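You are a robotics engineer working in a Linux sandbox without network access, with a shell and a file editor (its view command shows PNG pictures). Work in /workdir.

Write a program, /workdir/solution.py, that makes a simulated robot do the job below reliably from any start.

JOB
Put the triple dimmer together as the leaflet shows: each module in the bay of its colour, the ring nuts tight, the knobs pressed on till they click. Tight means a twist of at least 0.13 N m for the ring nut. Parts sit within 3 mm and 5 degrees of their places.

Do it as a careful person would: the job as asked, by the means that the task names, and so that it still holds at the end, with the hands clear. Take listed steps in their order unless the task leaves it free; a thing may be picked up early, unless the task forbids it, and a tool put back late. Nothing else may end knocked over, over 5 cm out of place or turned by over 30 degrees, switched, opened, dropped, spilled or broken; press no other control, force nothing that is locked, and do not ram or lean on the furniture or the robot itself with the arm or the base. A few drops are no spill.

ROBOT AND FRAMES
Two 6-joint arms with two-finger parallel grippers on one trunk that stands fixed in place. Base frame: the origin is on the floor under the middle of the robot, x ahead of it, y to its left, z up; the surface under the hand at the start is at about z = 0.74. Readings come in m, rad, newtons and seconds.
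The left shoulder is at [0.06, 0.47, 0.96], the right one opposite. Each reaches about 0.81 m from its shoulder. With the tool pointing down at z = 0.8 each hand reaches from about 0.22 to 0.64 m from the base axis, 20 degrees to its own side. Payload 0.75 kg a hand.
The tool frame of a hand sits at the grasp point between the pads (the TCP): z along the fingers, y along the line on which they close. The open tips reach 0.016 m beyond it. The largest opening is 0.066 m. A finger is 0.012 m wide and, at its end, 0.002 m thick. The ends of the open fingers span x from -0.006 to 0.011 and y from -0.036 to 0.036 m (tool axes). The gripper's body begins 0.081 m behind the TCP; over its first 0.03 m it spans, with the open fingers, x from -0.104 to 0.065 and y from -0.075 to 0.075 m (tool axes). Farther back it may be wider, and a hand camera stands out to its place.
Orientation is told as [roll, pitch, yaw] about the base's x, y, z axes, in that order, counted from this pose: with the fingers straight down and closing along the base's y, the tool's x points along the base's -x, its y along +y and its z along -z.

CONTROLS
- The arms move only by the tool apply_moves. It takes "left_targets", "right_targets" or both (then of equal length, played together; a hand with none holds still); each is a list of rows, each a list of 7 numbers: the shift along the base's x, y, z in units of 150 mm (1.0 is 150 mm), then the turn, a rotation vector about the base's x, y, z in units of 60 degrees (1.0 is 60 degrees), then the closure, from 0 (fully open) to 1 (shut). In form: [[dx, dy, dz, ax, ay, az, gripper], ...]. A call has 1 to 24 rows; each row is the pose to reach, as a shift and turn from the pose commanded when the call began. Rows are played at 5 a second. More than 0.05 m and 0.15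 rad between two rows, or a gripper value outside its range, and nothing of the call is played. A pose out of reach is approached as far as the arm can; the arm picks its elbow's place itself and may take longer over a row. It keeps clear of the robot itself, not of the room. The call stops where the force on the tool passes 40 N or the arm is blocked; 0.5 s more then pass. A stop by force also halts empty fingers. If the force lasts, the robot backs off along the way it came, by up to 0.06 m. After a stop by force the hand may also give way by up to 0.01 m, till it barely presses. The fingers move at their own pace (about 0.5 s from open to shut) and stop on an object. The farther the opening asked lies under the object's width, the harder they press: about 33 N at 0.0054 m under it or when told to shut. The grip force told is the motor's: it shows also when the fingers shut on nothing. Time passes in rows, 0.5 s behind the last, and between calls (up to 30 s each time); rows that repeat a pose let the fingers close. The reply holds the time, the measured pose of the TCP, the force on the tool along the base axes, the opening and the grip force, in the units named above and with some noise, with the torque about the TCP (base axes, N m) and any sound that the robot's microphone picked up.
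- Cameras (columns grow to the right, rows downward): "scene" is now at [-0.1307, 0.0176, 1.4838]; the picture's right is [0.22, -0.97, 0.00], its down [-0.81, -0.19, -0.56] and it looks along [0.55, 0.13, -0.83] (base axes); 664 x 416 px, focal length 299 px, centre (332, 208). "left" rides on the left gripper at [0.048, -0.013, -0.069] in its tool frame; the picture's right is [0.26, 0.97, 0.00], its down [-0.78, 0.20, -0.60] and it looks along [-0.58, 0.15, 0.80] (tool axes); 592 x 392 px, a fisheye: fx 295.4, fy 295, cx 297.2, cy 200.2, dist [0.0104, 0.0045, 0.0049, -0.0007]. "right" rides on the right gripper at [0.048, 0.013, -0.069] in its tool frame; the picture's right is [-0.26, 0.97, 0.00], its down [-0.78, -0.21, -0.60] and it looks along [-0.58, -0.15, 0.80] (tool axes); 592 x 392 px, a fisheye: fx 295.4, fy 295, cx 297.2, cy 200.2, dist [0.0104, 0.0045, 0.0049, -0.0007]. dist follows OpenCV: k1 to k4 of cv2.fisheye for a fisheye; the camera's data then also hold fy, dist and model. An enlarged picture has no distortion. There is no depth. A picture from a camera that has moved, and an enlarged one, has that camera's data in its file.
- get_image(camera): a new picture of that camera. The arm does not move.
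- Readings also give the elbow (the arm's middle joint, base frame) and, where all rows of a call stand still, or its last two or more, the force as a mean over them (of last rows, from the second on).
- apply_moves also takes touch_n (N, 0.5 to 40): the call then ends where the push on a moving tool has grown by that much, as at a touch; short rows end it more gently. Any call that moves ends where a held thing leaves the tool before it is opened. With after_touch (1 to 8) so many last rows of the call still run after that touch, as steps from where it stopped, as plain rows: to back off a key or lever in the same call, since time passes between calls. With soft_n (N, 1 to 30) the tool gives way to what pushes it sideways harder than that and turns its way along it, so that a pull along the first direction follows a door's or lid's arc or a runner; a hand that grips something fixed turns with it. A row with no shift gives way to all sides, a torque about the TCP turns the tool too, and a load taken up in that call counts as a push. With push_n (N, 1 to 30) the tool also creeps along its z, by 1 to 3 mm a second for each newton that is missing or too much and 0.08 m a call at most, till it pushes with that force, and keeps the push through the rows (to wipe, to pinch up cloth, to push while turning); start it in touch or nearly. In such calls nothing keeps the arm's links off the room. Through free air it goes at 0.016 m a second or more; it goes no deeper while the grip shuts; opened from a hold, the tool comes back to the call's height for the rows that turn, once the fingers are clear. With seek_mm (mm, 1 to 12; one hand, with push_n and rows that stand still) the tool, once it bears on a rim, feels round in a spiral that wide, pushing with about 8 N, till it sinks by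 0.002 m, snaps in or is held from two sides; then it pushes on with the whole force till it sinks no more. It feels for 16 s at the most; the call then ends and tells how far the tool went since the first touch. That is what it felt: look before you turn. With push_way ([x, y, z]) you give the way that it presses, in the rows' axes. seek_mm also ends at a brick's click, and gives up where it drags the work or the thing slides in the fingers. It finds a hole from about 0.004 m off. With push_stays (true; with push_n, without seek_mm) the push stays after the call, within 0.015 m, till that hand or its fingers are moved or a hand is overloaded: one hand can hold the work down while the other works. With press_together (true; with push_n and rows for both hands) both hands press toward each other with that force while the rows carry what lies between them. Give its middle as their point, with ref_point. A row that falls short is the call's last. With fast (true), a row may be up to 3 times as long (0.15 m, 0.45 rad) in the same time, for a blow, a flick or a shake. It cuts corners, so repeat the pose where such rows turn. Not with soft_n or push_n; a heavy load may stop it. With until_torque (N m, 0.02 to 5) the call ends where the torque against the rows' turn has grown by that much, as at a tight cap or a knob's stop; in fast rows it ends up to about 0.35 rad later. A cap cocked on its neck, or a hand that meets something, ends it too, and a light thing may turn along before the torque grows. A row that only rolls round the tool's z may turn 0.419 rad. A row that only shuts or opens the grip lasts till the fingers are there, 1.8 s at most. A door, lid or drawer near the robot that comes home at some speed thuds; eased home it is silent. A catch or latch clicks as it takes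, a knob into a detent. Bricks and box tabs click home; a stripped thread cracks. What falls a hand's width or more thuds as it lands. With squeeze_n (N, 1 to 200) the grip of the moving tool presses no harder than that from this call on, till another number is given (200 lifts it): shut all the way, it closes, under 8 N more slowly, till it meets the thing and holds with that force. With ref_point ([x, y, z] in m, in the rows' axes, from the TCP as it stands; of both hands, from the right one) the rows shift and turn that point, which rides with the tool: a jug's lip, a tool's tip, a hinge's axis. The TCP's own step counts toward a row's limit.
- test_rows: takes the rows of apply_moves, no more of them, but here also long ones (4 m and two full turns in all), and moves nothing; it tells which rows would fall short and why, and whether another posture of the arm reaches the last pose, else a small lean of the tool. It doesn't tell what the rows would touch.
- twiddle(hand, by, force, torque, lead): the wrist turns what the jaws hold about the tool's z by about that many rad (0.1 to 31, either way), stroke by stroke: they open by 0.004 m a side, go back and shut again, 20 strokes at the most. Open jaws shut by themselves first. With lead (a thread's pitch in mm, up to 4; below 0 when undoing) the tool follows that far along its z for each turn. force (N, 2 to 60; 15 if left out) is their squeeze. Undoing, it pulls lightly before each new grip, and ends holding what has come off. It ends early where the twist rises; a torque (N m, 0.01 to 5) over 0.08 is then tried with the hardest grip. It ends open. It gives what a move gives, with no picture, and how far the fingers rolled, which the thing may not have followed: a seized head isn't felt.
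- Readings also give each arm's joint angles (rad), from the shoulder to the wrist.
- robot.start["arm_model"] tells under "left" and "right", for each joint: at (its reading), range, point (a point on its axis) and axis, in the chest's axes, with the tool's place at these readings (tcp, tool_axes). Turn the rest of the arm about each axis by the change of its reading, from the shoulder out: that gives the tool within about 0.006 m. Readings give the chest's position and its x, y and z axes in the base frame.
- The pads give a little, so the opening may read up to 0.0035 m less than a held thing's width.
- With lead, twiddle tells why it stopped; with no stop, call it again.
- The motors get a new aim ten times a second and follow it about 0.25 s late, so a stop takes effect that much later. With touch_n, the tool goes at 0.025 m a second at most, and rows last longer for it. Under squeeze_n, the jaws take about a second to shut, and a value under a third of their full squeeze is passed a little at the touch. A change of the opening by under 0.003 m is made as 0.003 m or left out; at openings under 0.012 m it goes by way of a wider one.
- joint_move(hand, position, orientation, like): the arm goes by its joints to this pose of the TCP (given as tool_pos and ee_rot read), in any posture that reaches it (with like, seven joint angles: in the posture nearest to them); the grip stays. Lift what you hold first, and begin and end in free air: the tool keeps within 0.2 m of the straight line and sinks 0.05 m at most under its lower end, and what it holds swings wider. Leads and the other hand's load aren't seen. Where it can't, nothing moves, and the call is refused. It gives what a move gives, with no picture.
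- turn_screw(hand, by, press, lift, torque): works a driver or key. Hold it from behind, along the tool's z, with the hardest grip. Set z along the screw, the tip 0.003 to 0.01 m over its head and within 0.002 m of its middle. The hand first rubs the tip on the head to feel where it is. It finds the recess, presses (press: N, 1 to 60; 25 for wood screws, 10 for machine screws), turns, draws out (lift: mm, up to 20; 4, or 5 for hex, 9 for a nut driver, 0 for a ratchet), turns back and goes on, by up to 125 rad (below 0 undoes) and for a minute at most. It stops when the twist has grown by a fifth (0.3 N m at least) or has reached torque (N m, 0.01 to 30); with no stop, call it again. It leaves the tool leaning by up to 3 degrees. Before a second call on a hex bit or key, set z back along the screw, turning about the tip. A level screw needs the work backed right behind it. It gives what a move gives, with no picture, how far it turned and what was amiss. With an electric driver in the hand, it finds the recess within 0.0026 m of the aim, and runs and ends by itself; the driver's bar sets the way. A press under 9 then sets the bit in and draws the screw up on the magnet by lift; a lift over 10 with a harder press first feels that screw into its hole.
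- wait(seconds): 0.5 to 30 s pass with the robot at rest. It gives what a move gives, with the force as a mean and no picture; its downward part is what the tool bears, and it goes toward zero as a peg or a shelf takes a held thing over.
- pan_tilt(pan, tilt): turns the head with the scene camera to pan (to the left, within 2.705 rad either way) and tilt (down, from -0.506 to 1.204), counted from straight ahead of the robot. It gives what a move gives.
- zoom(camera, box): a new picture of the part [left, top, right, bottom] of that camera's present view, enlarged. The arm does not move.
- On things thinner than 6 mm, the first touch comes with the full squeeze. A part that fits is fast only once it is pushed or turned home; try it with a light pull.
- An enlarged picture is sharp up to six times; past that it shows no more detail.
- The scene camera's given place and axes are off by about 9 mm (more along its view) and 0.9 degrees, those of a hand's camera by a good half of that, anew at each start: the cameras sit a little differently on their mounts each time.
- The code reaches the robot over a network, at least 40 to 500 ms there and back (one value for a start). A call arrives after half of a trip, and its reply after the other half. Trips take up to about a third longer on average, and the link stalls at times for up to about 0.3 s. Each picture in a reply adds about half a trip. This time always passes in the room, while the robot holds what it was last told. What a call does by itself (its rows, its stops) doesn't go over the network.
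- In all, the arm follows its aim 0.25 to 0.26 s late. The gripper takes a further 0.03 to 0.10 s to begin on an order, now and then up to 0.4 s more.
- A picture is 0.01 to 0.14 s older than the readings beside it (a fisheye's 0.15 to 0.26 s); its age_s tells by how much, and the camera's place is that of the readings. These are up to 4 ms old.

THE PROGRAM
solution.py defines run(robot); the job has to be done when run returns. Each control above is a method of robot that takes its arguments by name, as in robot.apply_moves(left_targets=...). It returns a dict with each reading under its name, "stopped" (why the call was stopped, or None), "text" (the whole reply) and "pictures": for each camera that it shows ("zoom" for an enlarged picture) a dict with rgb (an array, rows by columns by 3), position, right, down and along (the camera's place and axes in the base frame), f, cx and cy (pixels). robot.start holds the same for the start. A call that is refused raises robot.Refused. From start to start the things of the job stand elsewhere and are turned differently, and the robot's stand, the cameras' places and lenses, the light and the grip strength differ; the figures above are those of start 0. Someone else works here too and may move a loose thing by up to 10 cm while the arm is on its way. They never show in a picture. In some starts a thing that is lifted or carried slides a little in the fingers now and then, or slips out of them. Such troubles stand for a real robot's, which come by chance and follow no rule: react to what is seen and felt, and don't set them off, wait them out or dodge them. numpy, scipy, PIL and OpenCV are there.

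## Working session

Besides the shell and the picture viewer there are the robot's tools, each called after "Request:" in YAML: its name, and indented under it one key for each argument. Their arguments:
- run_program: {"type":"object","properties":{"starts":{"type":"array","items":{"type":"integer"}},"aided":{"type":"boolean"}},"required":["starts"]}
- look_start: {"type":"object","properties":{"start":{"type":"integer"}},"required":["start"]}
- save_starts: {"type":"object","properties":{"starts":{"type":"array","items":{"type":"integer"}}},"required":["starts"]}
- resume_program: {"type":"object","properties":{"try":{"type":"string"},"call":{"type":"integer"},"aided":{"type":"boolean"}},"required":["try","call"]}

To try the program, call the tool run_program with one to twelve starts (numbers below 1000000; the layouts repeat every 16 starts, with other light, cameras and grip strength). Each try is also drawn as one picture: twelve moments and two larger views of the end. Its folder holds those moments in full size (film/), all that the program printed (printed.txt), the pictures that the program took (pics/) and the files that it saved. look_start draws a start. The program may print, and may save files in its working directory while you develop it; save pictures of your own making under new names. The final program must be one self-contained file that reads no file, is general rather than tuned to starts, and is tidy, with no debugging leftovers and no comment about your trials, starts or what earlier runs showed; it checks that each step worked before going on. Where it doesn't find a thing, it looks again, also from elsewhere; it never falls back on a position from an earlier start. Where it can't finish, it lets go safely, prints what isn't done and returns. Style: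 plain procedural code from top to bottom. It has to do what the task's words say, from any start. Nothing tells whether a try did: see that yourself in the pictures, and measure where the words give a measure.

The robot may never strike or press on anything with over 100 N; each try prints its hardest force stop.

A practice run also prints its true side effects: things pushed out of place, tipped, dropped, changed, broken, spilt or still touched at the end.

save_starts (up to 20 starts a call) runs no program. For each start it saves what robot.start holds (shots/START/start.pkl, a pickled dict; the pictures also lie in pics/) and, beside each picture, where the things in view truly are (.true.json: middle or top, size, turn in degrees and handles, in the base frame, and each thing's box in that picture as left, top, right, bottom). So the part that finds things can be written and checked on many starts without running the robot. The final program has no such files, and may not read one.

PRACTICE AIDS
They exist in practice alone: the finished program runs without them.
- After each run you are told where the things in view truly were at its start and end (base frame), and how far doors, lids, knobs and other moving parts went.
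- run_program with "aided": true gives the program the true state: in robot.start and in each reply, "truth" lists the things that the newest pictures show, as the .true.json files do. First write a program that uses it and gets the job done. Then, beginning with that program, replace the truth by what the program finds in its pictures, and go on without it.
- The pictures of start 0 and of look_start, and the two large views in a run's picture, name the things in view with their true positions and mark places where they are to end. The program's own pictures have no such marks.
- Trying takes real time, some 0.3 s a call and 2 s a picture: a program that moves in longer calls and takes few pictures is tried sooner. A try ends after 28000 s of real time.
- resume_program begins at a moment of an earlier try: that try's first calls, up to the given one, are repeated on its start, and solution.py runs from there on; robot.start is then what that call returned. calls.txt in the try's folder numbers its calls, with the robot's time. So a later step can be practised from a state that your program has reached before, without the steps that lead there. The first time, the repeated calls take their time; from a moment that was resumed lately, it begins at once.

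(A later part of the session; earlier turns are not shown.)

```bash
cd /workdir; cat dev/p4_room.py dev/p5_setup.py; cat dev/build.sh dev/lib.sh dev/dbg.py dev/x_common.py
```

```text
# ---------------------------------------------------------------- keeping clear

TRAVEL_FLOOR = BOARD_TOP + 72 * MM

# Balls (x, y, z, radius) that cover a finger, from its inner face outward, and the rest of the hand.
FINGER_BALLS = np.array([(-0.6, 1, 15, 1), (7.3, 1, 15, 1), (-1.5, 3, 8, 3), (7, 3, 8, 3),
                         (-3, 5, 0, 4.5), (7, 5, 0, 4.5), (-4.5, 7.5, -10, 6.5), (7.5, 7.5, -10, 6.5),
                         (-7, 10.5, -20, 9), (8, 10.5, -20, 9), (-9, 15, -37, 13), (9, 15, -37, 13),
                         (-12, 20, -55, 17), (12, 20, -55, 17), (0, 22, -75, 24)]) * MM
HAND_BALLS = np.array([*((x, y, -95, 19) for x in (-10, 10) for y in span(66, 22)),
                       *((x, y, -128, 26) for x in (-45, -72, -100) for y in (-14, 14)),
                       (50, -10, -80, 23), (50, 10, -80, 23), (45, 0, -102, 25),
                       (0, 0, -135, 45), (0, 0, -175, 45), (0, 0, -215, 50)]) * MM


def body(pose, half, middle=(0, 0, 0)):
    """A box (three half sizes, mm) or a cylinder (radius and half height) to keep clear of."""
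    return inv(pose @ shift(*np.multiply(middle, MM))), np.multiply(half, MM)


def hand_balls(width):
    fingers = FINGER_BALLS + (0, width / 2, 0, 0)
    return np.vstack([fingers, fingers * (1, -1, 1, 1), HAND_BALLS])


def clearance(poses, balls, bodies):
    """For each pose, the least gap between balls that ride on it and the table or any of the bodies."""
    middles = carry(poses, balls[:, :3]).astype(np.float32)
    gaps = middles[..., 2] - TABLE_TOP
    for into, half in bodies:
        local = np.abs(carry(into.astype(np.float32), middles))
        if len(half) == 2:
            local = np.stack([norm(local[..., :2], axis=-1), local[..., 2]], -1)
        over = local - half
        gaps = np.minimum(gaps, norm(over.clip(0), axis=-1) + over.max(-1).clip(None, 0))
    return (gaps - balls[:, 3]).min(-1)


def obstacles(*but):
    """All that the hands have to keep clear of."""
    parts = [part for part in state["parts"] if part["pose"] is not None and not any(part is it for it in but)]
    return state["fixtures"] + [body(part["pose"], *it) for part in parts for it in part["kind"]["bodies"]]


def travel(hand, goal):
    """Goes up, across and down to a pose, by the lowest way that is clear."""
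    held = arms[hand]["held"]
    balls, bodies = hand_balls(opening(hand)), obstacles(held)
    if held:
        load = held["kind"]["balls"]
        balls = np.vstack([balls, np.c_[carry(held["in_hand"], load[:, :3]), load[:, 3]]])
    direct = true_pose(hand, np.linspace(joints_now(hand), joints_for(hand, goal), 17))
    lowest = (carry(direct, balls[:, :3])[..., 2] - balls[:, 3]).min(1)
    bow = np.sqrt(np.sin(np.linspace(0, np.pi, 17)).clip(0))
    ways = []
    for back, up in itertools.product((0, 0.04, 0.09, 0.15), (0, 0.04)):
        poses = direct.copy()
        poses[:, 2, 3] += np.maximum(TRAVEL_FLOOR - lowest, 0) + up * bow
        poses[:, 0, 3] -= back * bow
        path = np.clip(joints_for(hand, poses), JOINT_LOW, JOINT_HIGH)
        ways.append((min(clearance(true_pose(hand, path[1:-1]), balls, bodies).min(), 0.008), path))
        if ways[-1][0] == 0.008:
            break
    return follow(hand, [*max(ways, key=lambda way: way[0])[1], joints_for(hand, goal)])


def park(hand):
    spot = arms[hand]["shoulder"] + (0.28, 0.02 * arms[hand]["side"], 0.02)
    if norm(tool_now(hand)[:3, 3] - spot) > 0.05:
        travel(hand, frame(TOOL_DOWN, spot))


def viewpoints(hand, point, distances=(0.14, 0.18, 0.23)):
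    """Tool poses from which the hand's camera sees a point, their lines of sight and what each costs."""
    options = grid(span(np.pi, 15 * DEG)[1:], span(45 * DEG, 15 * DEG), distances)
    tools = attitude(options[:, 0], options[:, 1])
    eyes = tools @ eye_mount(hand)
    sight = eyes[:, :3, :3] @ unit(np.array([0, -0.25, 1]))
    tools[:, :3, 3] = point - options[:, 2:] * sight - eyes[:, :3, 3]
    joints = joints_for(hand, tools)
    good = (joint_margin(joints) > 0.03) & (sight[:, 2] < -0.55) & (tools[:, 2, 3] > point[2] + 0.045)
    good[good] = clearance(tools[good], hand_balls(FULL_OPENING), obstacles()) > 0.02
    cost = 2 * sight[:, 2] + 10 * options[:, 2] + 0.25 * np.abs(joints - joints_now(hand)).max(1)
    return tools[good], sight[good], cost[good]


def attitude(headings, leans, tilts=0.0):
    """Tool turns: the closing line's heading, a lean about that line, and a tilt of the line itself."""
    return spin(Z, headings) @ spin(X, tilts) @ spin(Y, leans) @ frame(TOOL_DOWN)


# ---------------------------------------------------------------- the bench and the arms' calibration

BOARD_HALF, BOARD_MIDDLE = (150, 320), (10, 0)
BOARD = shape([outline(rectangle(*BOARD_HALF, 0, BOARD_MIDDLE), 10),
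               outline(rectangle(*BOARD_HALF, -12, BOARD_MIDDLE), 10, 0.5), HOUSING["edges"][::2]],
              [block(*BOARD_HALF, -12, 0, BOARD_MIDDLE), *HOUSING["solids"]])
ON_LEVEL = [0.02, 0.02, 1e-5, 1e-5, 1e-5, 0.1]
ERROR_SPREAD = np.r_[[0.015] * 3, [0.05] * 3, 0.025, 0.025, 0.005, 0.003, 0.003, 0.03, [0.006] * 3, [0.01] * 3]


def scene_overview():
    picture = take_picture("scene")
    state["scene_pose"] = picture["pose"]
    return picture


def find_housing():
    """The housing's pose, which from here on anchors the frame for the cameras and the arms."""
    for pan in (None, 0.0, 0.4, -0.4):
        if pan is not None:
            command("pan_tilt", pan=pan, tilt=0.95)
        overview = scene_overview()
        poses = [shift(0.47, 0, BOARD_TOP) @ spin(Z, yaw) for yaw in span(30 * DEG, 5 * DEG)]
        for guess in sweep([overview], HOUSING, poses, level_shifts(0.2, 0.28, 0.003), 0.003, 2):
            close = take_close_up("scene", guess[:3, 3], 0.085)
            poses = [guess @ spin(Z, yaw) for yaw in span(6 * DEG, 1.5 * DEG)]
            poses = sweep([close], HOUSING, poses, level_shifts(0.012, 0.012, 0.001), 0.0012, 3)
            fit = best_fit([close], HOUSING, poses, [0.02, 0.02, 0.01, 0.015, 0.015, 0.1])
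            if fit["quality"] > 0.65:
                seen = refine([overview, close], BOARD, fit["pose"], [0.01] * 3 + [0.015] * 3, (3, 2, 2, 1.5))["pose"]
                ray = seen[:3, 3] - close["pose"][:3, 3]
                housing = shift(*seen[:3, 3] + ray * (BOARD_TOP - seen[2, 3]) / ray[2]) @ spin(Z, heading(seen[:3, 0]))
                state["scene_fix"] = housing @ inv(seen) @ state["scene_fix"]
                state["scene_pose"] = locate_camera(overview)["pose"]
                return housing, overview, locate_camera(close)
    return None, None, None


def calibration_views(hand, count):
    """Joint angles from which the hand's camera sees the housing, as unlike each other as may be."""
    target = carry(state["housing"], (0, 0, 0.02))
    angles = grid(span(np.pi, 20 * DEG), span(40 * DEG, 20 * DEG), span(25 * DEG, 25 * DEG), (0.19, 0.26))
    tools = attitude(*angles[:, :3].T)
    eyes = tools @ arms[hand]["mount"]
    sight = carry(eyes, unit(np.array([0, -0.3, 1]))) - eyes[:, :3, 3]
    tools[:, :3, 3] = target - angles[:, 3:] * sight - eyes[:, :3, 3]
    joints = joints_for(hand, tools)
    good = (joint_margin(joints) > 0.05) & (sight[:, 2] < -0.6) & (tools[:, 2, 3] > TRAVEL_FLOOR + 0.035)
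    joints = joints[good][clearance(tools[good], hand_balls(FULL_OPENING), obstacles()) > 0.035]
    weights = np.array([2, 1, 1, 1, 1, 0.4])
    chosen = [joints[norm((joints - joints_now(hand)) * weights, axis=1).argmin()]]
    while len(chosen) < count:
        chosen.append(joints[norm((joints[:, None] - chosen) * weights, axis=2).min(1).argmax()])
    order = [chosen.pop(0)]
    while chosen:
        order.append(chosen.pop(np.abs(chosen - order[-1]).max(1).argmin()))
    return order


def solve_errors(hand, sightings):
    """Joint offsets, the arm's foot and the camera's seat that best explain the sightings."""
    joints, seen, sureness = map(np.array, zip(*sightings))
    noise = inv(sureness + np.eye(6)) + np.diag([2e-4] * 3 + [1e-3] * 3) ** 2
    whiten = np.swapaxes(np.linalg.cholesky(inv(noise)), 1, 2)

    def misfit(errors):
        gaps = inv(true_pose(hand, joints, errors) @ eye_mount(hand, errors) @ seen) @ state["housing"]
        gaps = np.c_[gaps[:, :3, 3], turn_vector(gaps[:, :3, :3])]
        return np.r_[errors / ERROR_SPREAD, (whiten @ gaps[..., None]).ravel()]

    result = least_squares(misfit, arms[hand]["errors"], loss="soft_l1", x_scale=ERROR_SPREAD)
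    arms[hand]["errors"] = result.x
    return norm(result.fun[len(ERROR_SPREAD):].reshape(-1, 6), axis=1)


def calibrate(hand):
    """Learns where this arm's tool and camera truly are, from looks at the empty housing."""
    housing, sightings = state["housing"], []
    for joints in calibration_views(hand, 10):
        travel(hand, true_pose(hand, joints))
        doubt = (0.2, 0.14, 0.1, 0.06)[min(len(sightings), 3)]
        picture = take_close_up(hand, carry(housing, (0, 0, 0.02)), 0.09 + 0.2 * doubt)
        ray = housing[:3, 3] - picture["pose"][:3, 3]
        poses = [shift(*ray * share) @ housing @ spin(Z, yaw)
                 for share in span(doubt / 2, 0.03) for yaw in span(doubt / 2, 0.035)]
        guesses = sweep([picture], HOUSING, poses, view_shifts(picture, doubt * norm(ray), 0.0015), 0.0015, 4)
        fit = best_fit([picture], HOUSING, guesses, [0.03] * 3 + [0.1] * 3, reaches=(8, 6, 4, 3, 2, 2, 1.5))
        note("calibration", picture, HOUSING, fit)
        if fit["quality"] > 0.7:
            sightings.append((picture["joints"], inv(picture["pose"]) @ fit["pose"], fit["sureness"]))
            misfits = solve_errors(hand, sightings)
    if len(sightings) < 5:
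        return False
    solve_errors(hand, [sighting for sighting, misfit in zip(sightings, misfits) if misfit < 3 * np.median(misfits)])
    return True


#!/bin/bash
cd /workdir
if [ -z "$1" ]; then cat dev/p[0-9]_*.py > solution.py
else cat dev/p[0-9]_*.py dev/dbg.py "$1" > solution.py; fi
python3 -m py_compile solution.py && wc -l solution.py
#!/bin/bash
cd /workdir; cat dev/p[0-9]_*.py dev/dbg.py > dev/lib.py


np.set_printoptions(precision=4, suppress=True, linewidth=170)
import pickle, time
def mm(v): return np.round(np.asarray(v)*1000,1)
def dg(v): return np.round(np.degrees(v),1)
def draw(p,model,pose,sc=1,col=(0,255,0),im=None):
    if im is None: im=cv2.resize(p['rgb'][:,:,::-1].copy(),None,fx=sc,fy=sc,interpolation=cv2.INTER_CUBIC)
    E=seen_edges(p,model,pose)
    for q in project(p,carry(pose,E[:,:3])):
        cv2.circle(im,tuple(np.round(((q+.5)*sc-.5)*16).astype(int)),14,col,-1,cv2.LINE_AA,4)
    return im
def slim(p): return {k:v for k,v in p.items() if k!='smooth' and not isinstance(k,tuple)}
def retone(p):
    q=develop(dict(p,camera='scene'),'scene'); return dict(p,smooth=q['smooth'])
def tile(ims,cols,name='/workdir/tmp/m.png',w=None):
    if w: ims=[cv2.resize(i,(w,int(round(w*i.shape[0]/i.shape[1]))),interpolation=cv2.INTER_AREA) for i in ims]
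    H=max(i.shape[0] for i in ims); W=max(i.shape[1] for i in ims)
    ims=[cv2.copyMakeBorder(i,0,H-i.shape[0],0,W-i.shape[1],0) for i in ims]
    while len(ims)%cols: ims.append(ims[0]*0)
    cv2.imwrite(name,np.vstack([np.hstack(ims[i:i+cols]) for i in range(0,len(ims),cols)]))
def label(im,t,y=14): cv2.putText(im,t,(3,y),0,.5,(0,255,255),1,cv2.LINE_AA); return im
def offline(s):
    st=pickle.load(open(f'/workdir/shots/{s}/start.pkl','rb')); state.update(reading=st,start=st,scene_fix=np.eye(4))
    for h in HANDS: set_up_arm(h,st)
    return st
NOTES=[]
def note(tag,p,model=None,fit=None,**kw):
    n=len(NOTES); rec=dict(tag=tag,pic=slim(p),fit=fit,truth=state['reading'].get('truth'),t=state['reading']['time_s'],errors={h:arms[h]['errors'] for h in HANDS},**kw)
    NOTES.append(tag)
    if 'robot' in state:
        import os; os.makedirs('n',exist_ok=True)
        rec['pic']=dict(rec['pic'],rgb=cv2.imencode('.png',p['rgb'])[1])
        pickle.dump(rec,open('n/%03d.pkl'%n,'wb'))
        im=p['rgb'][:,:,::-1].copy()
        if fit and fit.get('pose') is not None: im=draw(p,model,fit['pose'])
        cv2.imwrite('n/%03d.jpg'%n,label(im,'%d %s %s'%(n,tag,'%.2f'%fit['quality'] if fit else '')))
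def load(f):
    r=pickle.load(open(f,'rb')); r['pic']['rgb']=cv2.imdecode(r['pic']['rgb'],1); r['pic']=retone(r['pic']); return r
_command=command; CALLS=[0]
def command(name,**a):
    r=_command(name,**a); CALLS[0]+=1; return r
def checkpoint(name):
    import os; os.makedirs('ck',exist_ok=True)
    pickle.dump((dict((k,v) for k,v in state.items() if k not in('robot','reading')),arms,CALLS[0],len(NOTES)),open(f'ck/{name}.pkl','wb')); print('CK',name,'calls',CALLS[0],'t',state['reading']['time_s'])
def restore(robot,f):
    s,a,c,n=pickle.load(open('/workdir/runs/'+f,'rb')); state.update(s); arms.update(a); state.update(robot=robot,reading=robot.start); CALLS[0]=c
def to_world(t):
    c=carry(state['W'],t['centre']); return c
def true_of(name,near=None,cam='scene'):
    T=[t for t in command('get_image',camera=cam)['truth'] if name in t['name']]
    if near is not None: T.sort(key=lambda t:norm(to_world(t)-near))
    return T[0] if T else None
def show(t):
    return None if t is None else (t['name'],'rel',mm(carry(inv(state['housing']),to_world(t))).tolist(),t['yaw'],t['tilt'],{k:v for k,v in t.items() if k not in('name','centre','yaw','tilt','size','box','foot_top_z')})
def said(r): return [l for l in r['text'].split('\n') if not l.startswith(('left','right','time_s','chest','head'))]
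def basic_setup(robot):
    state.update(robot=robot, reading=robot.start, start=robot.start, scene_fix=np.eye(4), fixtures=[], parts=[])
    for h in HANDS: set_up_arm(h, robot.start)
    for h in HANDS: park(h)
    housing,ov,close=find_housing(); state['housing']=housing
    note('overview',ov,BOARD,dict(pose=housing,quality=0),housing=housing)
    truth=list(robot.start['truth'])
    truth+=[t for t in command('get_image',camera='scene')['truth'] if min(norm(np.subtract(t['centre'],u['centre'])) for u in truth)>.005]
    TH=[t for t in truth if t['name']=='insulating shield'][0]['centre']+np.array([.035,.225,0]); state['W']=W=housing@inv(shift(TH[0],TH[1],.752)); state['truth']=truth
    state['fixtures']=[body(housing,(*BOARD_HALF,6),(*BOARD_MIDDLE,-6)),body(housing@shift(.178,0,-.012)@spin(Y,25*DEG),(100,400,160),(100,0,160)),body(housing,(250,150,60),(0,600,48))]
def tool_for(rot,point,pinch=(3.3,0,11)):
    T=rot.copy(); T[:3,3]=point-T[:3,:3]@(np.array(pinch)*MM); return T
def lower(hand,goal,heights,quiet=False,**o):
    for hgt in heights:
        g=shift(z=hgt*MM)@goal; r=glide(hand,g,stride=.006,**o); T=tool_now(hand)
        if not quiet or hgt==heights[-1]: print('   at',hgt,'err',mm(T[:3,3]-g[:3,3]),mm(turn_vector(T[:3,:3]@g[:3,:3].T)),'F',r[hand+'_contact_force'],r['stopped'] or '',said(r) or '')
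def thing(name,near=None):
    T=[t for t in state['truth'] if name in t['name']]
    if near is not None: T.sort(key=lambda t:norm(to_world(t)[:2]-near[:2]))
    return T[0]
def look(h,tag,model,pose,centre,radius,spread,search=.006,yaws=(0,)):
    p=take_close_up(h,carry(pose,np.array(centre)*MM),radius)
    c=sweep([p],model,[pose@spin(Z,a) for a in yaws],view_shifts(p,search,search/15),.0005,3)
    f=best_fit([p],model,c,spread,prior=pose,reaches=(8,6,4,3,2,2)); note(tag,p,model,f)
    d=untwist(inv(pose)@f['pose']); print('  look',tag,'q %.2f'%f['quality'],mm(d[:3]),dg(d[3:])); return f['pose'],p
def grip(h,squeeze):
    r=set_jaws(h,0,squeeze_n=squeeze); r=command('wait',seconds=.6); print('  grip',r[h+'_grip_width'],r[h+'_gripper_force'],said(r))
```

```bash
cd /workdir; cat tmp/v4.py tmp/v5.py; cat dev/e4.py dev/e6.py dev/e7.py dev/e9.py; cat tmp/truth.txt | head -60; cat tmp/sub.py tmp/mock.py
```

```text
import sys; sys.path.insert(0,'/workdir/dev')
from lib import *
import glob,os
offline(0)
def axes(tilts,step):
    return [spin(Z,h)@spin(Y,t*DEG) for t in tilts for h in np.linspace(0,2*np.pi,max(1,round(360*np.sin(t*DEG)/step)),endpoint=False)]
K={'nut':(NUT,4,axes((0,20,35,50,70),15)+axes((90,),12)[:15]),
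   'knob':(KNOB,12,axes((0,25,65,90,115,155,180),12)),
   'module':(MODULE,26.5,[spin(Z,h)@spin(Y,t*DEG)@spin(Z,y) for t,hs in((0,[0]),(20,np.arange(4)*np.pi/2)) for h in hs for y in np.arange(18)*10*DEG]+[a@spin(Z,y) for a in axes((90,),10) for y in(0,np.pi/2)])}
rng=np.random.default_rng(0); ims=[]
for s in [32,33,34,35,36,37,38,40,41,42,43,44]:
    T=pickle.load(open(f'/workdir/runs/025_start{s}/truth.pkl','rb')); H=T['housing']; W=T['W']
    fs=sorted(glob.glob(f'/workdir/runs/025_start{s}/n/*.pkl'))[15:]
    for a,b in zip(fs[::2],fs[1::2]):
        R=[load(a),load(b)]; t=R[0]['thing']; P=[r['pic'] for r in R]
        for p in P: p['screens']=p['screens']+[(H,BOARD['solids'],.5*MM),(W,[block(240,700,0,833,(-60,0))],-.005)]
        model,mid,rots=[v for k,v in K.items() if k in t['name']][0]
        c=carry(W,t['centre']); t0=time.time()
        g=c+rng.uniform(-.003,.003,3)
        poses=[shift(*g)@r@shift(z=-mid*MM) for r in rots]
        cell=.0012 if model is not NUT else .0008
        cand=sweep(P,model,poses,grid(*[span(.005,cell*1.4)]*3),cell,10); t1=time.time()
        fits=[refine(P,model,q,[.004]*3+[.15]*3,reaches=(12,9,6,4,3,2,2)) for q in cand]; fits.sort(key=lambda f:-f['quality']); f=fits[0]
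        ang=lambda g:min(angle_between(g['pose'][:3,2],f['pose'][:3,2]),angle_between(g['pose'][:3,2],-f['pose'][:3,2]) if model is NUT else 9)
        riv=max([g['quality'] for g in fits if ang(g)>.3],default=0)
        print(s,t['name'],'q %.2f riv %.2f'%(f['quality'],riv),mm(carry(f['pose'],(0,0,mid*MM))-c),'tilt',dg(angle_between(f['pose'][:3,2],Z)),t['tilt'],'%.1f %.1f'%(t1-t0,time.time()-t1))
        ims+=[draw(p,model,f['pose'])[100:-100,100:-100] for p in P]
tile(ims,10,w=180)
import sys; sys.path.insert(0,'/workdir/dev')
from lib import *
offline(0); ims=[]
for s in [32,33,34,35,36,37,38,40,41,42,43,44]:
    T=pickle.load(open(f'/workdir/runs/025_start{s}/truth.pkl','rb')); H=T['housing']; W=T['W']
    P=[load(f'/workdir/runs/025_start{s}/n/{n:03d}.pkl')['pic'] for n in range(5)]
    t0=time.time()
    poses=[H@shift(.26,0,-.012)@spin(Z,a) for a in span(24*DEG,3*DEG)]
    c=sweep(P[:1],LEAFLET,poses,level_shifts(.11,.3,.006),.006,3)
    f=best_fit(P[:1],LEAFLET,c,[.02,.02,1e-4,1e-4,.03,.1])
    f=refine(P,LEAFLET,f['pose'],[.02,.02,1e-4,1e-4,.03,.1],reaches=(8,6,4,3,2))
    t=[t for t in T['truth'] if t['name']=='leaflet']; d=untwist(inv(W)@f['pose'])
    print(s,'%.2f'%f['quality'],mm(d[:3]),dg(d[3:]),t and (t[0]['centre'],t[0]['yaw']+90),'%.1f'%(time.time()-t0))
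    ims+=[draw(P[0],LEAFLET,f['pose'])[:260,150:520],draw(P[4],LEAFLET,f['pose'])[:260,294:]]
tile(ims,6,w=280)
def run(robot):
    t0=time.time(); basic_setup(robot); housing=state['housing']; W=state['W']; truth=state['truth']
    for x in(-.1,.11):
        for y in(-.19,.21):
            note('tile',take_close_up('scene',carry(housing,(x,y,0)),.15),W=W,housing=housing)
    truth+=[t for t in command('get_image',camera='scene')['truth'] if min(norm(np.subtract(t['centre'],u['centre'])) for u in truth)>.005]
    pickle.dump(dict(truth=truth,W=W,housing=housing,fix=state['scene_fix']),open('truth.pkl','wb'))
    T=[t for t in truth if any(k in t['name'] for k in('module','knob','nut'))]
    odd=[t for t in T if t['tilt']>5 or t['centre'][2]<.75]
    if not odd or not CLOSE: return
    state['parts']=[dict(pose=shift(*to_world(t)),kind=dict(bodies=[((28,28),)])) for t in T]
    h='left'; calibrate(h); checkpoint('cal')
    for t in sorted(odd+[t for t in T if 'nut' in t['name'] and t not in odd][:1],key=lambda t:-t['centre'][1]):
        c=to_world(t); tools,sight,cost=viewpoints(h,c)
        for k in range(2 if len(tools) else 0):
            i=cost.argmin(); travel(h,tools[i])
            note(t['name'],take_close_up(h,c,.045),W=W,thing=t,housing=housing)
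            cost=cost+3*np.exp(-(angle_between(sight,sight[i])/.5)**2)
    print(len(T),len(odd),'real',round(time.time()-t0))
CLOSE=True
exec(open('/workdir/dev/x_common.py').read())
def run(robot):
    restore(robot,'014_start23/ck/cal.pkl'); H=state['housing']
    for name,h,bay,lean in(('red','left',0,-25),('blue','left',50,0),('green','right',-50,-10)):
        if h=='right': park('left')
        t=thing(name); c=to_world(t); pose=shift(c[0],c[1],.752)@spin(Z,(t['yaw']+90)*DEG+heading(H[:3,0]))
        goals=[H@shift(0,bay*MM,.004)@spin(Z,a) for a in(0,np.pi)]
        best=None
        for az in span(np.pi,10*DEG):
            for ln in (lean,lean-10,lean-20,lean-30):
                g=tool_for(attitude(az,ln*DEG),carry(pose,(0,0,.0335+.002*abs(np.sin(ln*DEG))*2))); G=inv(pose)@g
                for goal in goals:
                    m=min(joint_margin(joints_for(h,g)),joint_margin(joints_for(h,goal@G)))-abs(ln-lean)*.02
                    if best is None or m>best[0]: best=(m,G,goal,ln)
        m,G,goal,ln=best; print(name,'margin',m,ln)
        set_jaws(h,.03); travel(h,shift(z=.045)@pose@G)
        pose,_=look(h,'before',MODULE,pose,(0,0,25),.04,[.004,.004,.002,.01,.01,.1])
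        pose=shift(pose[0,3],pose[1,3],.752)@spin(Z,heading(pose[:3,0]))
        lower(h,pose@G,(20,6,0),True); grip(h,15); inhand=inv(tool_now(h))@pose
        lower(h,pose@G,(30,),True)
        now,p=look(h,'held',MODULE,tool_now(h)@inhand,(0,0,15),.035,[.003]*3+[.1]*3,.003); inhand=inv(p['tool'])@now
        travel(h,shift(z=.07)@pose@G); travel(h,shift(z=.06)@goal@inv(inhand))
        now,p=look(h,'held2',MODULE,tool_now(h)@inhand,(0,0,15),.035,[.003]*3+[.1]*3,.003); inhand=inv(p['tool'])@now
        H2,_=look(h,'housing',HOUSING,H,(0,bay/2,25),.08,[.002]*3+[.01]*3,.003)
        g=H2@inv(H)@goal@inv(inhand)
        lower(h,g,(42,33,29)); lower(h,g,(22,12,3,-2),free=False)
        now,p=look(h,'in',MODULE,tool_now(h)@inhand,(0,0,15),.035,[.003]*3+[.1]*3,.003)
        r=set_jaws(h,.022); print(said(r)); glide(h,shift(z=.04)@tool_now(h))
        print(show(true_of(name,cam=h)))
    park('right'); checkpoint('modules')
exec(open('/workdir/dev/x_common.py').read())
def run(robot):
    restore(robot,'015_start23/ck/modules.pkl'); H=state['housing']; h='right'
    for name,z,lean,az in(('shield',30,15,-90),('face plate',33,-40,90)):
        t=thing(name); c=to_world(t); pose=shift(c[0],c[1],.761)@spin(Z,heading(H[:3,0])); goal=H@shift(z=z*MM)
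        g=tool_for(attitude(heading(H[:3,0])+az*DEG,lean*DEG),carry(pose,(0,0,.0015)),(3.3-np.sign(lean)*2,0,13)); G=inv(pose)@g
        print(name,joints_for(h,g),joints_for(h,goal@G),'tips',mm(carry(G,FINGER[:2]*MM)))
        set_jaws(h,.066); travel(h,shift(z=.05)@pose@G)
        pose,_=look(h,'before',PLATE,pose,(0,0,0),.09,[.004,.004,.002,.01,.01,.1],yaws=span(.03,.015))
        pose=shift(pose[0,3],pose[1,3],.761)@spin(Z,heading(pose[:3,0]))
        lower(h,pose@G,(20,8,0),True); grip(h,20 if z==30 else 200); inhand=inv(tool_now(h))@pose
        lower(h,pose@G,(30,),True); print(command('wait',seconds=1)['right_mean force'])
        now,p=look(h,'held',PLATE,tool_now(h)@inhand,(0,0,0),.09,[.003]*3+[.1]*3,.003); inhand=inv(p['tool'])@now
        travel(h,shift(z=.07)@pose@G); travel(h,shift(z=.05)@goal@inv(inhand))
        now,p=look(h,'held2',PLATE,tool_now(h)@inhand,(0,0,0),.09,[.003]*3+[.1]*3,.003); inhand=inv(p['tool'])@now
        g=goal@inv(inhand)
        lower(h,g,(38,30,20,14)); lower(h,g,(6,2,-2),free=False)
        now,p=look(h,'in',PLATE,tool_now(h)@inhand,(0,0,0),.09,[.003]*3+[.1]*3,.003); print(mm(untwist(inv(goal)@now)))
        r=set_jaws(h,.066); print(said(r)); glide(h,shift(z=.05)@tool_now(h))
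        look(h,'after',PLATE,goal,(0,0,0),.09,[.003]*3+[.1]*3,.003)
        print(show(true_of(name,cam=h)))
    park('right'); checkpoint('plates')
exec(open('/workdir/dev/x_common.py').read())
def roll(h,to,push=0,step=None,**o):
    a=pushing(h,joints_now(h),-push*Z); b=a.copy(); b[5]=to*arms[h]['signs'][5]
    return send(h,[a,b,b] if step is None else [*np.linspace(a,b,int(abs(a[5]-b[5])/step)+2),b],**o)
def rep(h,r,seat,tag=''):
    T=tool_now(h); t=true_of('nut',seat,cam=h); s=arms[h]['signs'][5]
    print(tag,'t %.1f'%r['time_s'],'q6 %.3f aim %.3f'%(s*joints_now(h)[5],s*arms[h]['aim'][5]),'tq %.2f'%(T[:3,2]@r[h+'_torque']),'F',r[h+'_contact_force'],'w',r[h+'_grip_width'],r[h+'_gripper_force'],'tool',mm(T[:3,3]-seat),'nut',t and (mm(carry(inv(state['housing']),to_world(t))).tolist(),t['yaw'],t['tilt']),said(r) or '')
def swivel(h,seat,angle,swing=.14,**o):
    T=tool_now(h); n=int(abs(angle)/swing)+2
    return follow(h,joints_for(h,shift(*seat)@spin(-Z,np.linspace(0,angle,n)[1:])@shift(*-seat)@T),swing=.143,free=False,**o)
def relax(h): return send(h,[pushing(h,joints_now(h),0*Z)])
def run(robot):
    restore(robot,'023_start23/ck/anchored.pkl'); H=state['housing']; h='left'; s=arms[h]['signs'][5]
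    seat=carry(tool_now(h),(.0025,0,.0195)); seat[2]=.788
    relax(h); grip(h,200)
    r=swivel(h,seat,-1.0); rep(h,r,seat,'undo')
    r=swivel(h,seat,2.0,until_torque=.15); rep(h,r,seat,'until')
    r=command('wait',seconds=.5); rep(h,r,seat,'wait')
    for k in range(3):
        r=swivel(h,seat,.6); rep(h,r,seat,'crank')
    set_jaws(h,.034); glide(h,shift(z=.04)@tool_now(h),free=False); anchor(h)
    t=thing('knob',carry(H,(.087,-.02,0))); t=thing('knob',carry(H,(.078,.226,0))); c=to_world(t); pose=shift(c[0],c[1],.752)
    best=None
    for az in span(np.pi,10*DEG):
        for az2 in span(np.pi,10*DEG):
            g=tool_for(attitude(az,0),carry(pose,(0,0,0)),(3,0,24)); g2=tool_for(attitude(az2,0),seat,(3,0,24))
            j1,j2=joints_for(h,g),joints_for(h,g2)
            m=min(joint_margin(j1),joint_margin(j2))-.01*abs(j2[5])-.01*abs(j1[5])
            if best is None or m>best[0]: best=(m,g,g2,j1,j2)
    m,g,g2,j1,j2=best; print(m,j1,j2); G=inv(pose)@g
    set_jaws(h,.05); travel(h,shift(z=.04)@pose@G)
    pose,_=look(h,'before',KNOB,pose,(0,0,12),.035,[.004,.004,.0005,.01,.01,.001])
    pose=shift(pose[0,3],pose[1,3],.752)
    lower(h,pose@G,(22,8,0),True); relax(h); grip(h,200); inhand=inv(tool_now(h))@pose
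    lower(h,pose@G,(30,),True)
    now,p=look(h,'held',KNOB,tool_now(h)@inhand,(0,0,12),.03,[.003]*3+[.1,.1,.001],.003); inhand=inv(p['tool'])@now
    travel(h,shift(z=.07)@pose@G); travel(h,shift(z=.04)@g2)
    now,p=look(h,'held2',KNOB,tool_now(h)@inhand,(0,0,12),.03,[.003]*3+[.1,.1,.001],.003); inhand=inv(p['tool'])@now
    print('inhand',mm(inhand[:3,3]),inhand[:3,2])
    g=tool_for(g2,seat,inhand[:3,3]/MM)
    lower(h,g,(30,24)); lower(h,g,(18,14,10),free=False); checkpoint('knob_on')
    for f in(2,5,8,12,16,20,25,30):
        a=pushing(h,joints_now(h),-f*Z); r=send(h,[a]*4); t=true_of('knob',seat,cam=h)
        print(f,'F',r[h+'_contact_force'],mm(tool_now(h)[:3,3]-g[:3,3]),t and show(t),said(r))
    relax(h); set_jaws(h,.05); glide(h,shift(z=.04)@tool_now(h),free=False); print(show(true_of('knob',seat,cam=h))); note('after',take_close_up(h,seat,.04))
--- 0
   blue dimmer module [0.246, 0.187, 0.753] [0.026, 0.044, 0.053] yaw 3.0 tilt 90 [0.74, 0.766]
   brass face plate [0.495, -0.255, 0.762] [0.168, 0.058, 0.003] yaw -90.0 tilt 0 [0.761, 0.764]
   brass knob [0.369, 0.254, 0.764] [0.03, 0.03, 0.024] yaw -150.0 tilt 0 [0.752, 0.776]
   brass knob [0.497, 0.163, 0.764] [0.03, 0.03, 0.024] yaw -170.0 tilt 0 [0.752, 0.776]
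   brass knob [0.622, 0.22, 0.754] [0.03, 0.03, 0.024] yaw -90.0 tilt 92 [0.736, 0.773]
   dimmer board [0.44, -0.03, 0.75] [0.64, 0.3, 0.021] yaw -90.0 tilt 0 [0.74, 0.761]
   dimmer housing [0.43, -0.03, 0.767] [0.168, 0.058, 0.03] yaw -90.0 tilt 0 [0.752, 0.782]
   green dimmer module [0.498, 0.312, 0.773] [0.026, 0.044, 0.053] yaw -27.0 tilt 18 [0.739, 0.806]
   grey t-shirt [0.403, 0.498, 0.781] None yaw None tilt None None
   insulating shield [0.395, -0.255, 0.762] [0.168, 0.058, 0.003] yaw -90.0 tilt 0 [0.761, 0.764]
   leaflet [0.732, -0.145, 0.873] [0.42, 0.193, 0.265] yaw -92.0 tilt 0 [0.74, 1.005]
   red dimmer module [0.543, 0.08, 0.778] [0.026, 0.044, 0.053] yaw -127.0 tilt 0 [0.752, 0.805]
   ring nut [0.445, 0.132, 0.756] [0.02, 0.019, 0.008] yaw -15.0 tilt 0 [0.752, 0.76]
   ring nut [0.551, -0.001, 0.756] [0.02, 0.019, 0.008] yaw -134.0 tilt 0 [0.752, 0.76]
   ring nut [0.575, 0.283, 0.756] [0.02, 0.019, 0.008] yaw -86.0 tilt 0 [0.752, 0.76]
--- 1
   blue dimmer module [0.611, 0.279, 0.773] [0.026, 0.044, 0.053] yaw -81.0 tilt 23 [0.74, 0.806]
   brass face plate [0.495, -0.205, 0.762] [0.168, 0.058, 0.003] yaw -90.0 tilt 0 [0.761, 0.764]
   brass knob [0.306, -0.11, 0.764] [0.03, 0.03, 0.024] yaw 168.0 tilt 0 [0.752, 0.776]
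   brass knob [0.445, 0.178, 0.764] [0.03, 0.03, 0.024] yaw -85.0 tilt 0 [0.752, 0.776]
   brass knob [0.584, 0.017, 0.764] [0.03, 0.03, 0.024] yaw 4.0 tilt 0 [0.752, 0.776]
   dimmer board [0.44, 0.02, 0.75] [0.64, 0.3, 0.021] yaw -90.0 tilt 0 [0.74, 0.761]
   dimmer housing [0.43, 0.02, 0.767] [0.168, 0.058, 0.03] yaw -90.0 tilt 0 [0.752, 0.782]
   green dimmer module [0.569, 0.101, 0.778] [0.026, 0.044, 0.053] yaw -131.0 tilt 0 [0.752, 0.805]
   insulating shield [0.395, -0.205, 0.762] [0.168, 0.058, 0.003] yaw -90.0 tilt 0 [0.761, 0.764]
   red dimmer module [0.391, 0.254, 0.778] [0.026, 0.044, 0.053] yaw -110.0 tilt 0 [0.752, 0.805]
   ring nut [0.373, 0.153, 0.756] [0.02, 0.019, 0.008] yaw -103.0 tilt 0 [0.752, 0.76]
   ring nut [0.563, 0.16, 0.756] [0.02, 0.019, 0.008] yaw 124.0 tilt 0 [0.752, 0.76]
   ring nut [0.575, 0.321, 0.756] [0.02, 0.019, 0.008] yaw -84.0 tilt 0 [0.752, 0.76]
--- 2
   blue dimmer module [0.613, 0.254, 0.778] [0.026, 0.044, 0.053] yaw 82.0 tilt 0 [0.752, 0.805]
   brass face plate [0.545, -0.205, 0.762] [0.168, 0.058, 0.003] yaw -90.0 tilt 0 [0.761, 0.764]
   brass knob [0.341, 0.23, 0.764] [0.03, 0.03, 0.024] yaw 29.0 tilt 0 [0.752, 0.776]
   brass knob [0.398, 0.164, 0.764] [0.03, 0.03, 0.024] yaw 135.0 tilt 0 [0.752, 0.776]
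   brass knob [0.5, 0.368, 0.754] [0.03, 0.03, 0.024] yaw -6.0 tilt 92 [0.736, 0.773]
   dimmer board [0.49, 0.02, 0.75] [0.64, 0.3, 0.021] yaw -90.0 tilt 0 [0.74, 0.761]
   dimmer housing [0.48, 0.02, 0.767] [0.168, 0.058, 0.03] yaw -90.0 tilt 0 [0.752, 0.782]
   green dimmer module [0.574, 0.071, 0.778] [0.026, 0.044, 0.053] yaw -50.0 tilt 0 [0.752, 0.805]
   grey t-shirt [0.453, 0.548, 0.781] None yaw None tilt None None
   insulating shield [0.445, -0.205, 0.762] [0.168, 0.058, 0.003] yaw -90.0 tilt 0 [0.761, 0.764]
   leaflet [0.784, 0.05, 0.873] [0.42, 0.193, 0.265] yaw -85.0 tilt 0 [0.74, 1.005]
   red dimmer module [0.506, 0.247, 0.778] [0.026, 0.044, 0.053] yaw -152.0 tilt 0 [0.752, 0.805]
   ring nut [0.377, 0.352, 0.75] [0.02, 0.019, 0.008] yaw -178.0 tilt 90 [0.737, 0.762]
   ring nut [0.452, 0.184, 0.756] [0.02, 0.019, 0.008] yaw 114.0 tilt 0 [0.752, 0.76]
   ring nut [0.543, -0.022, 0.756] [0.02, 0.019, 0.008] yaw 52.0 tilt 0 [0.752, 0.76]
--- 3
   blue dimmer module [0.308, 0.093, 0.778] [0.026, 0.044, 0.053] yaw 31.0 tilt 0 [0.752, 0.805]
   brass face plate [0.495, -0.255, 0.762] [0.168, 0.058, 0.003] yaw -90.0 tilt 0 [0.761, 0.764]
   brass knob [0.309, 0.354, 0.752] [0.03, 0.03, 0.024] yaw -41.0 tilt 180 [0.74, 0.764]
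   brass knob [0.545, 0.159, 0.764] [0.03, 0.03, 0.024] yaw -92.0 tilt 0 [0.752, 0.776]
   brass knob [0.549, 0.074, 0.764] [0.03, 0.03, 0.024] yaw -174.0 tilt 0 [0.752, 0.776]
   dimmer board [0.44, -0.03, 0.75] [0.64, 0.3, 0.021] yaw -90.0 tilt 0 [0.74, 0.761]
   dimmer housing [0.43, -0.03, 0.767] [0.168, 0.058, 0.03] yaw -90.0 tilt 0 [0.752, 0.782]
   green dimmer module [0.514, 0.332, 0.753] [0.026, 0.044, 0.053] yaw -178.0 tilt 90 [0.74, 0.766]
   grey t-shirt [0.403, 0.498, 0.781] None yaw None tilt None None
   insulating shield [0.395, -0.255, 0.762] [0.168, 0.058, 0.003] yaw -90.0 tilt 0 [0.761, 0.764]
   leaflet [0.737, 0.042, 0.873] [0.42, 0.193, 0.265] yaw -97.0 tilt 0 [0.74, 1.005]
   red dimmer module [0.462, 0.087, 0.778] [0.026, 0.044, 0.053] yaw -86.0 tilt 0 [0.752, 0.805]
   ring nut [0.573, 0.115, 0.756] [0.02, 0.019, 0.008] yaw 95.0 tilt 0 [0.752, 0.76]
def sub(f,a,b):
    f='/workdir/dev/'+f if not f.startswith('/') else f
    s=open(f).read(); assert s.count(a)>=1,(f,a); open(f,'w').write(s.replace(a,b))
# kinematic dry run: ideal arm, saved pictures
import sys,pickle,numpy as np; sys.path[:0]=['/workdir']
from scipy.spatial.transform import Rotation as R
import solution as S
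class Mock:
    class Refused(Exception): pass
    def __init__(s,n): s.start=pickle.load(open(f'/workdir/shots/{n}/start.pkl','rb')); s.r=dict(s.start); s.n=0
    def apply_moves(s,**k):
        for h in S.HANDS:
            rows=k.get(h+'_targets')
            if rows:
                rows=np.array(rows); assert len(rows)<=24; d=np.diff(np.vstack([np.zeros(7),rows]),axis=0)
                assert np.linalg.norm(d[:,:3],axis=1).max()*.15<=.05
                s.r[h+'_tool_pos']=list(s.r[h+'_tool_pos']+rows[-1,:3]*.15)
                s.r[h+'_ee_rot']=list((R.from_rotvec(rows[-1,3:6]*np.pi/3)*R.from_euler('xyz',s.r[h+'_ee_rot'])).as_euler('xyz')); s.n+=len(rows)
        return dict(s.r,stopped=None)
    def get_image(s,camera): print('rows',s.n); raise SystemExit
S.run(Mock(int(sys.argv[1])))
```

View /workdir/start0/pics/000_scene.png

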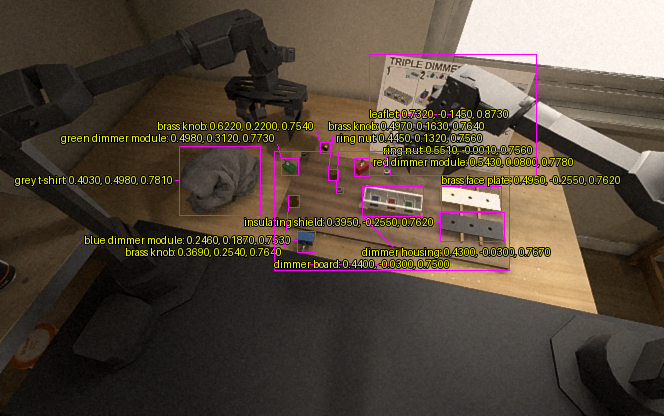

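```bash
cd /workdir; cat tmp/mont.py; python3 tmp/mont.py tmp/m.png 2 1 runs/025_start32/n/00{1,2,3,4}.jpg; python3 -c "
import cv2; print(cv2.imread('/workdir/tmp/m.png').shape)"; sed -n 60,260p tmp/truth.txt | grep -v -e "face plate" -e "board" -e shield -e housing | awk '/^---/ || !/tilt 0 \[0.752/' 
```

```text
import sys,cv2,numpy as np
# usage: mont.py out cols scale files...
out=sys.argv[1]; cols=int(sys.argv[2]); sc=float(sys.argv[3]); fs=sys.argv[4:]
ims=[cv2.imread(f) for f in fs]
h=max(i.shape[0] for i in ims); w=max(i.shape[1] for i in ims)
rows=(len(ims)+cols-1)//cols
M=np.zeros((rows*h,cols*w,3),np.uint8)
for k,(i,f) in enumerate(zip(ims,fs)):
    i=i.copy(); cv2.putText(i,f.split('/')[-1][:-4],(4,16),0,0.55,(0,255,255),1)
    M[k//cols*h:k//cols*h+i.shape[0],k%cols*w:k%cols*w+i.shape[1]]=i
if sc!=1: M=cv2.resize(M,None,fx=sc,fy=sc,interpolation=cv2.INTER_AREA if sc<1 else cv2.INTER_CUBIC)
cv2.imwrite(out,M)
(832, 1328, 3)
--- 4
   grey t-shirt [0.402, 0.498, 0.781] None yaw None tilt None None
   leaflet [0.736, 0.053, 0.873] [0.42, 0.193, 0.265] yaw -96.0 tilt 0 [0.74, 1.005]
   ring nut [0.309, 0.299, 0.75] [0.02, 0.019, 0.008] yaw 165.0 tilt 42 [0.738, 0.761]
--- 5
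   brass knob [0.264, 0.117, 0.754] [0.03, 0.03, 0.024] yaw 89.0 tilt 92 [0.736, 0.773]
   grey t-shirt [0.402, 0.498, 0.781] None yaw None tilt None None
--- 6
   brass knob [0.362, 0.236, 0.754] [0.03, 0.03, 0.024] yaw -86.0 tilt 92 [0.736, 0.773]
   green dimmer module [0.581, 0.388, 0.753] [0.026, 0.044, 0.053] yaw 2.0 tilt 90 [0.74, 0.766]
   grey t-shirt [0.503, 0.548, 0.781] None yaw None tilt None None
--- 7
   grey t-shirt [0.403, 0.498, 0.781] None yaw None tilt None None
   leaflet [0.743, 0.072, 0.873] [0.42, 0.193, 0.265] yaw -79.0 tilt 0 [0.74, 1.005]
--- 8
   grey t-shirt [0.503, 0.498, 0.781] None yaw None tilt None None
   ring nut [0.616, 0.301, 0.744] [0.02, 0.019, 0.008] yaw -21.0 tilt 0 [0.74, 0.748]
--- 9
   green dimmer module [0.453, 0.337, 0.753] [0.026, 0.044, 0.053] yaw -138.0 tilt 90 [0.74, 0.766]
   grey t-shirt [0.403, 0.498, 0.781] None yaw None tilt None None
   leaflet [0.746, -0.07, 0.873] [0.42, 0.193, 0.265] yaw -81.0 tilt 0 [0.74, 1.005]
   ring nut [0.293, 0.299, 0.749] [0.02, 0.019, 0.008] yaw 122.0 tilt 44 [0.738, 0.761]
--- 10
   brass knob [0.61, 0.031, 0.754] [0.03, 0.03, 0.024] yaw 94.0 tilt 92 [0.736, 0.773]
   grey t-shirt [0.403, 0.498, 0.781] None yaw None tilt None None
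   leaflet [0.741, -0.001, 0.873] [0.42, 0.193, 0.265] yaw -89.0 tilt 0 [0.74, 1.005]
   ring nut [0.487, 0.297, 0.75] [0.02, 0.019, 0.008] yaw 117.0 tilt 51 [0.738, 0.762]
--- 11
   blue dimmer module [0.503, 0.338, 0.753] [0.026, 0.044, 0.053] yaw 162.0 tilt 90 [0.74, 0.766]
   green dimmer module [0.549, 0.311, 0.773] [0.026, 0.044, 0.053] yaw -12.0 tilt 23 [0.74, 0.806]
   grey t-shirt [0.403, 0.498, 0.781] None yaw None tilt None None
--- 12
   blue dimmer module [0.238, 0.209, 0.753] [0.026, 0.044, 0.053] yaw -18.0 tilt 90 [0.74, 0.766]
   green dimmer module [0.235, 0.278, 0.753] [0.026, 0.044, 0.053] yaw 86.0 tilt 90 [0.74, 0.766]
   grey t-shirt [0.403, 0.498, 0.781] None yaw None tilt None None
   leaflet [0.744, -0.057, 0.873] [0.42, 0.193, 0.265] yaw -97.0 tilt 0 [0.74, 1.005]
   ring nut [0.581, 0.299, 0.749] [0.02, 0.019, 0.008] yaw 25.0 tilt 42 [0.737, 0.761]
--- 13
   grey t-shirt [0.353, 0.548, 0.781] None yaw None tilt None None
   leaflet [0.696, -0.086, 0.873] [0.42, 0.193, 0.265] yaw -96.0 tilt 0 [0.74, 1.005]
   red dimmer module [0.537, 0.383, 0.753] [0.026, 0.044, 0.053] yaw 166.0 tilt 90 [0.74, 0.766]
--- 14
   grey t-shirt [0.403, 0.498, 0.781] None yaw None tilt None None
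   leaflet [0.742, 0.02, 0.873] [0.42, 0.193, 0.265] yaw -96.0 tilt 0 [0.74, 1.005]
--- 15
   green dimmer module [0.29, 0.34, 0.753] [0.026, 0.044, 0.053] yaw -145.0 tilt 90 [0.74, 0.766]
   grey t-shirt [0.403, 0.498, 0.781] None yaw None tilt None None
   leaflet [0.747, -0.028, 0.873] [0.42, 0.193, 0.265] yaw -88.0 tilt 0 [0.74, 1.005]
```

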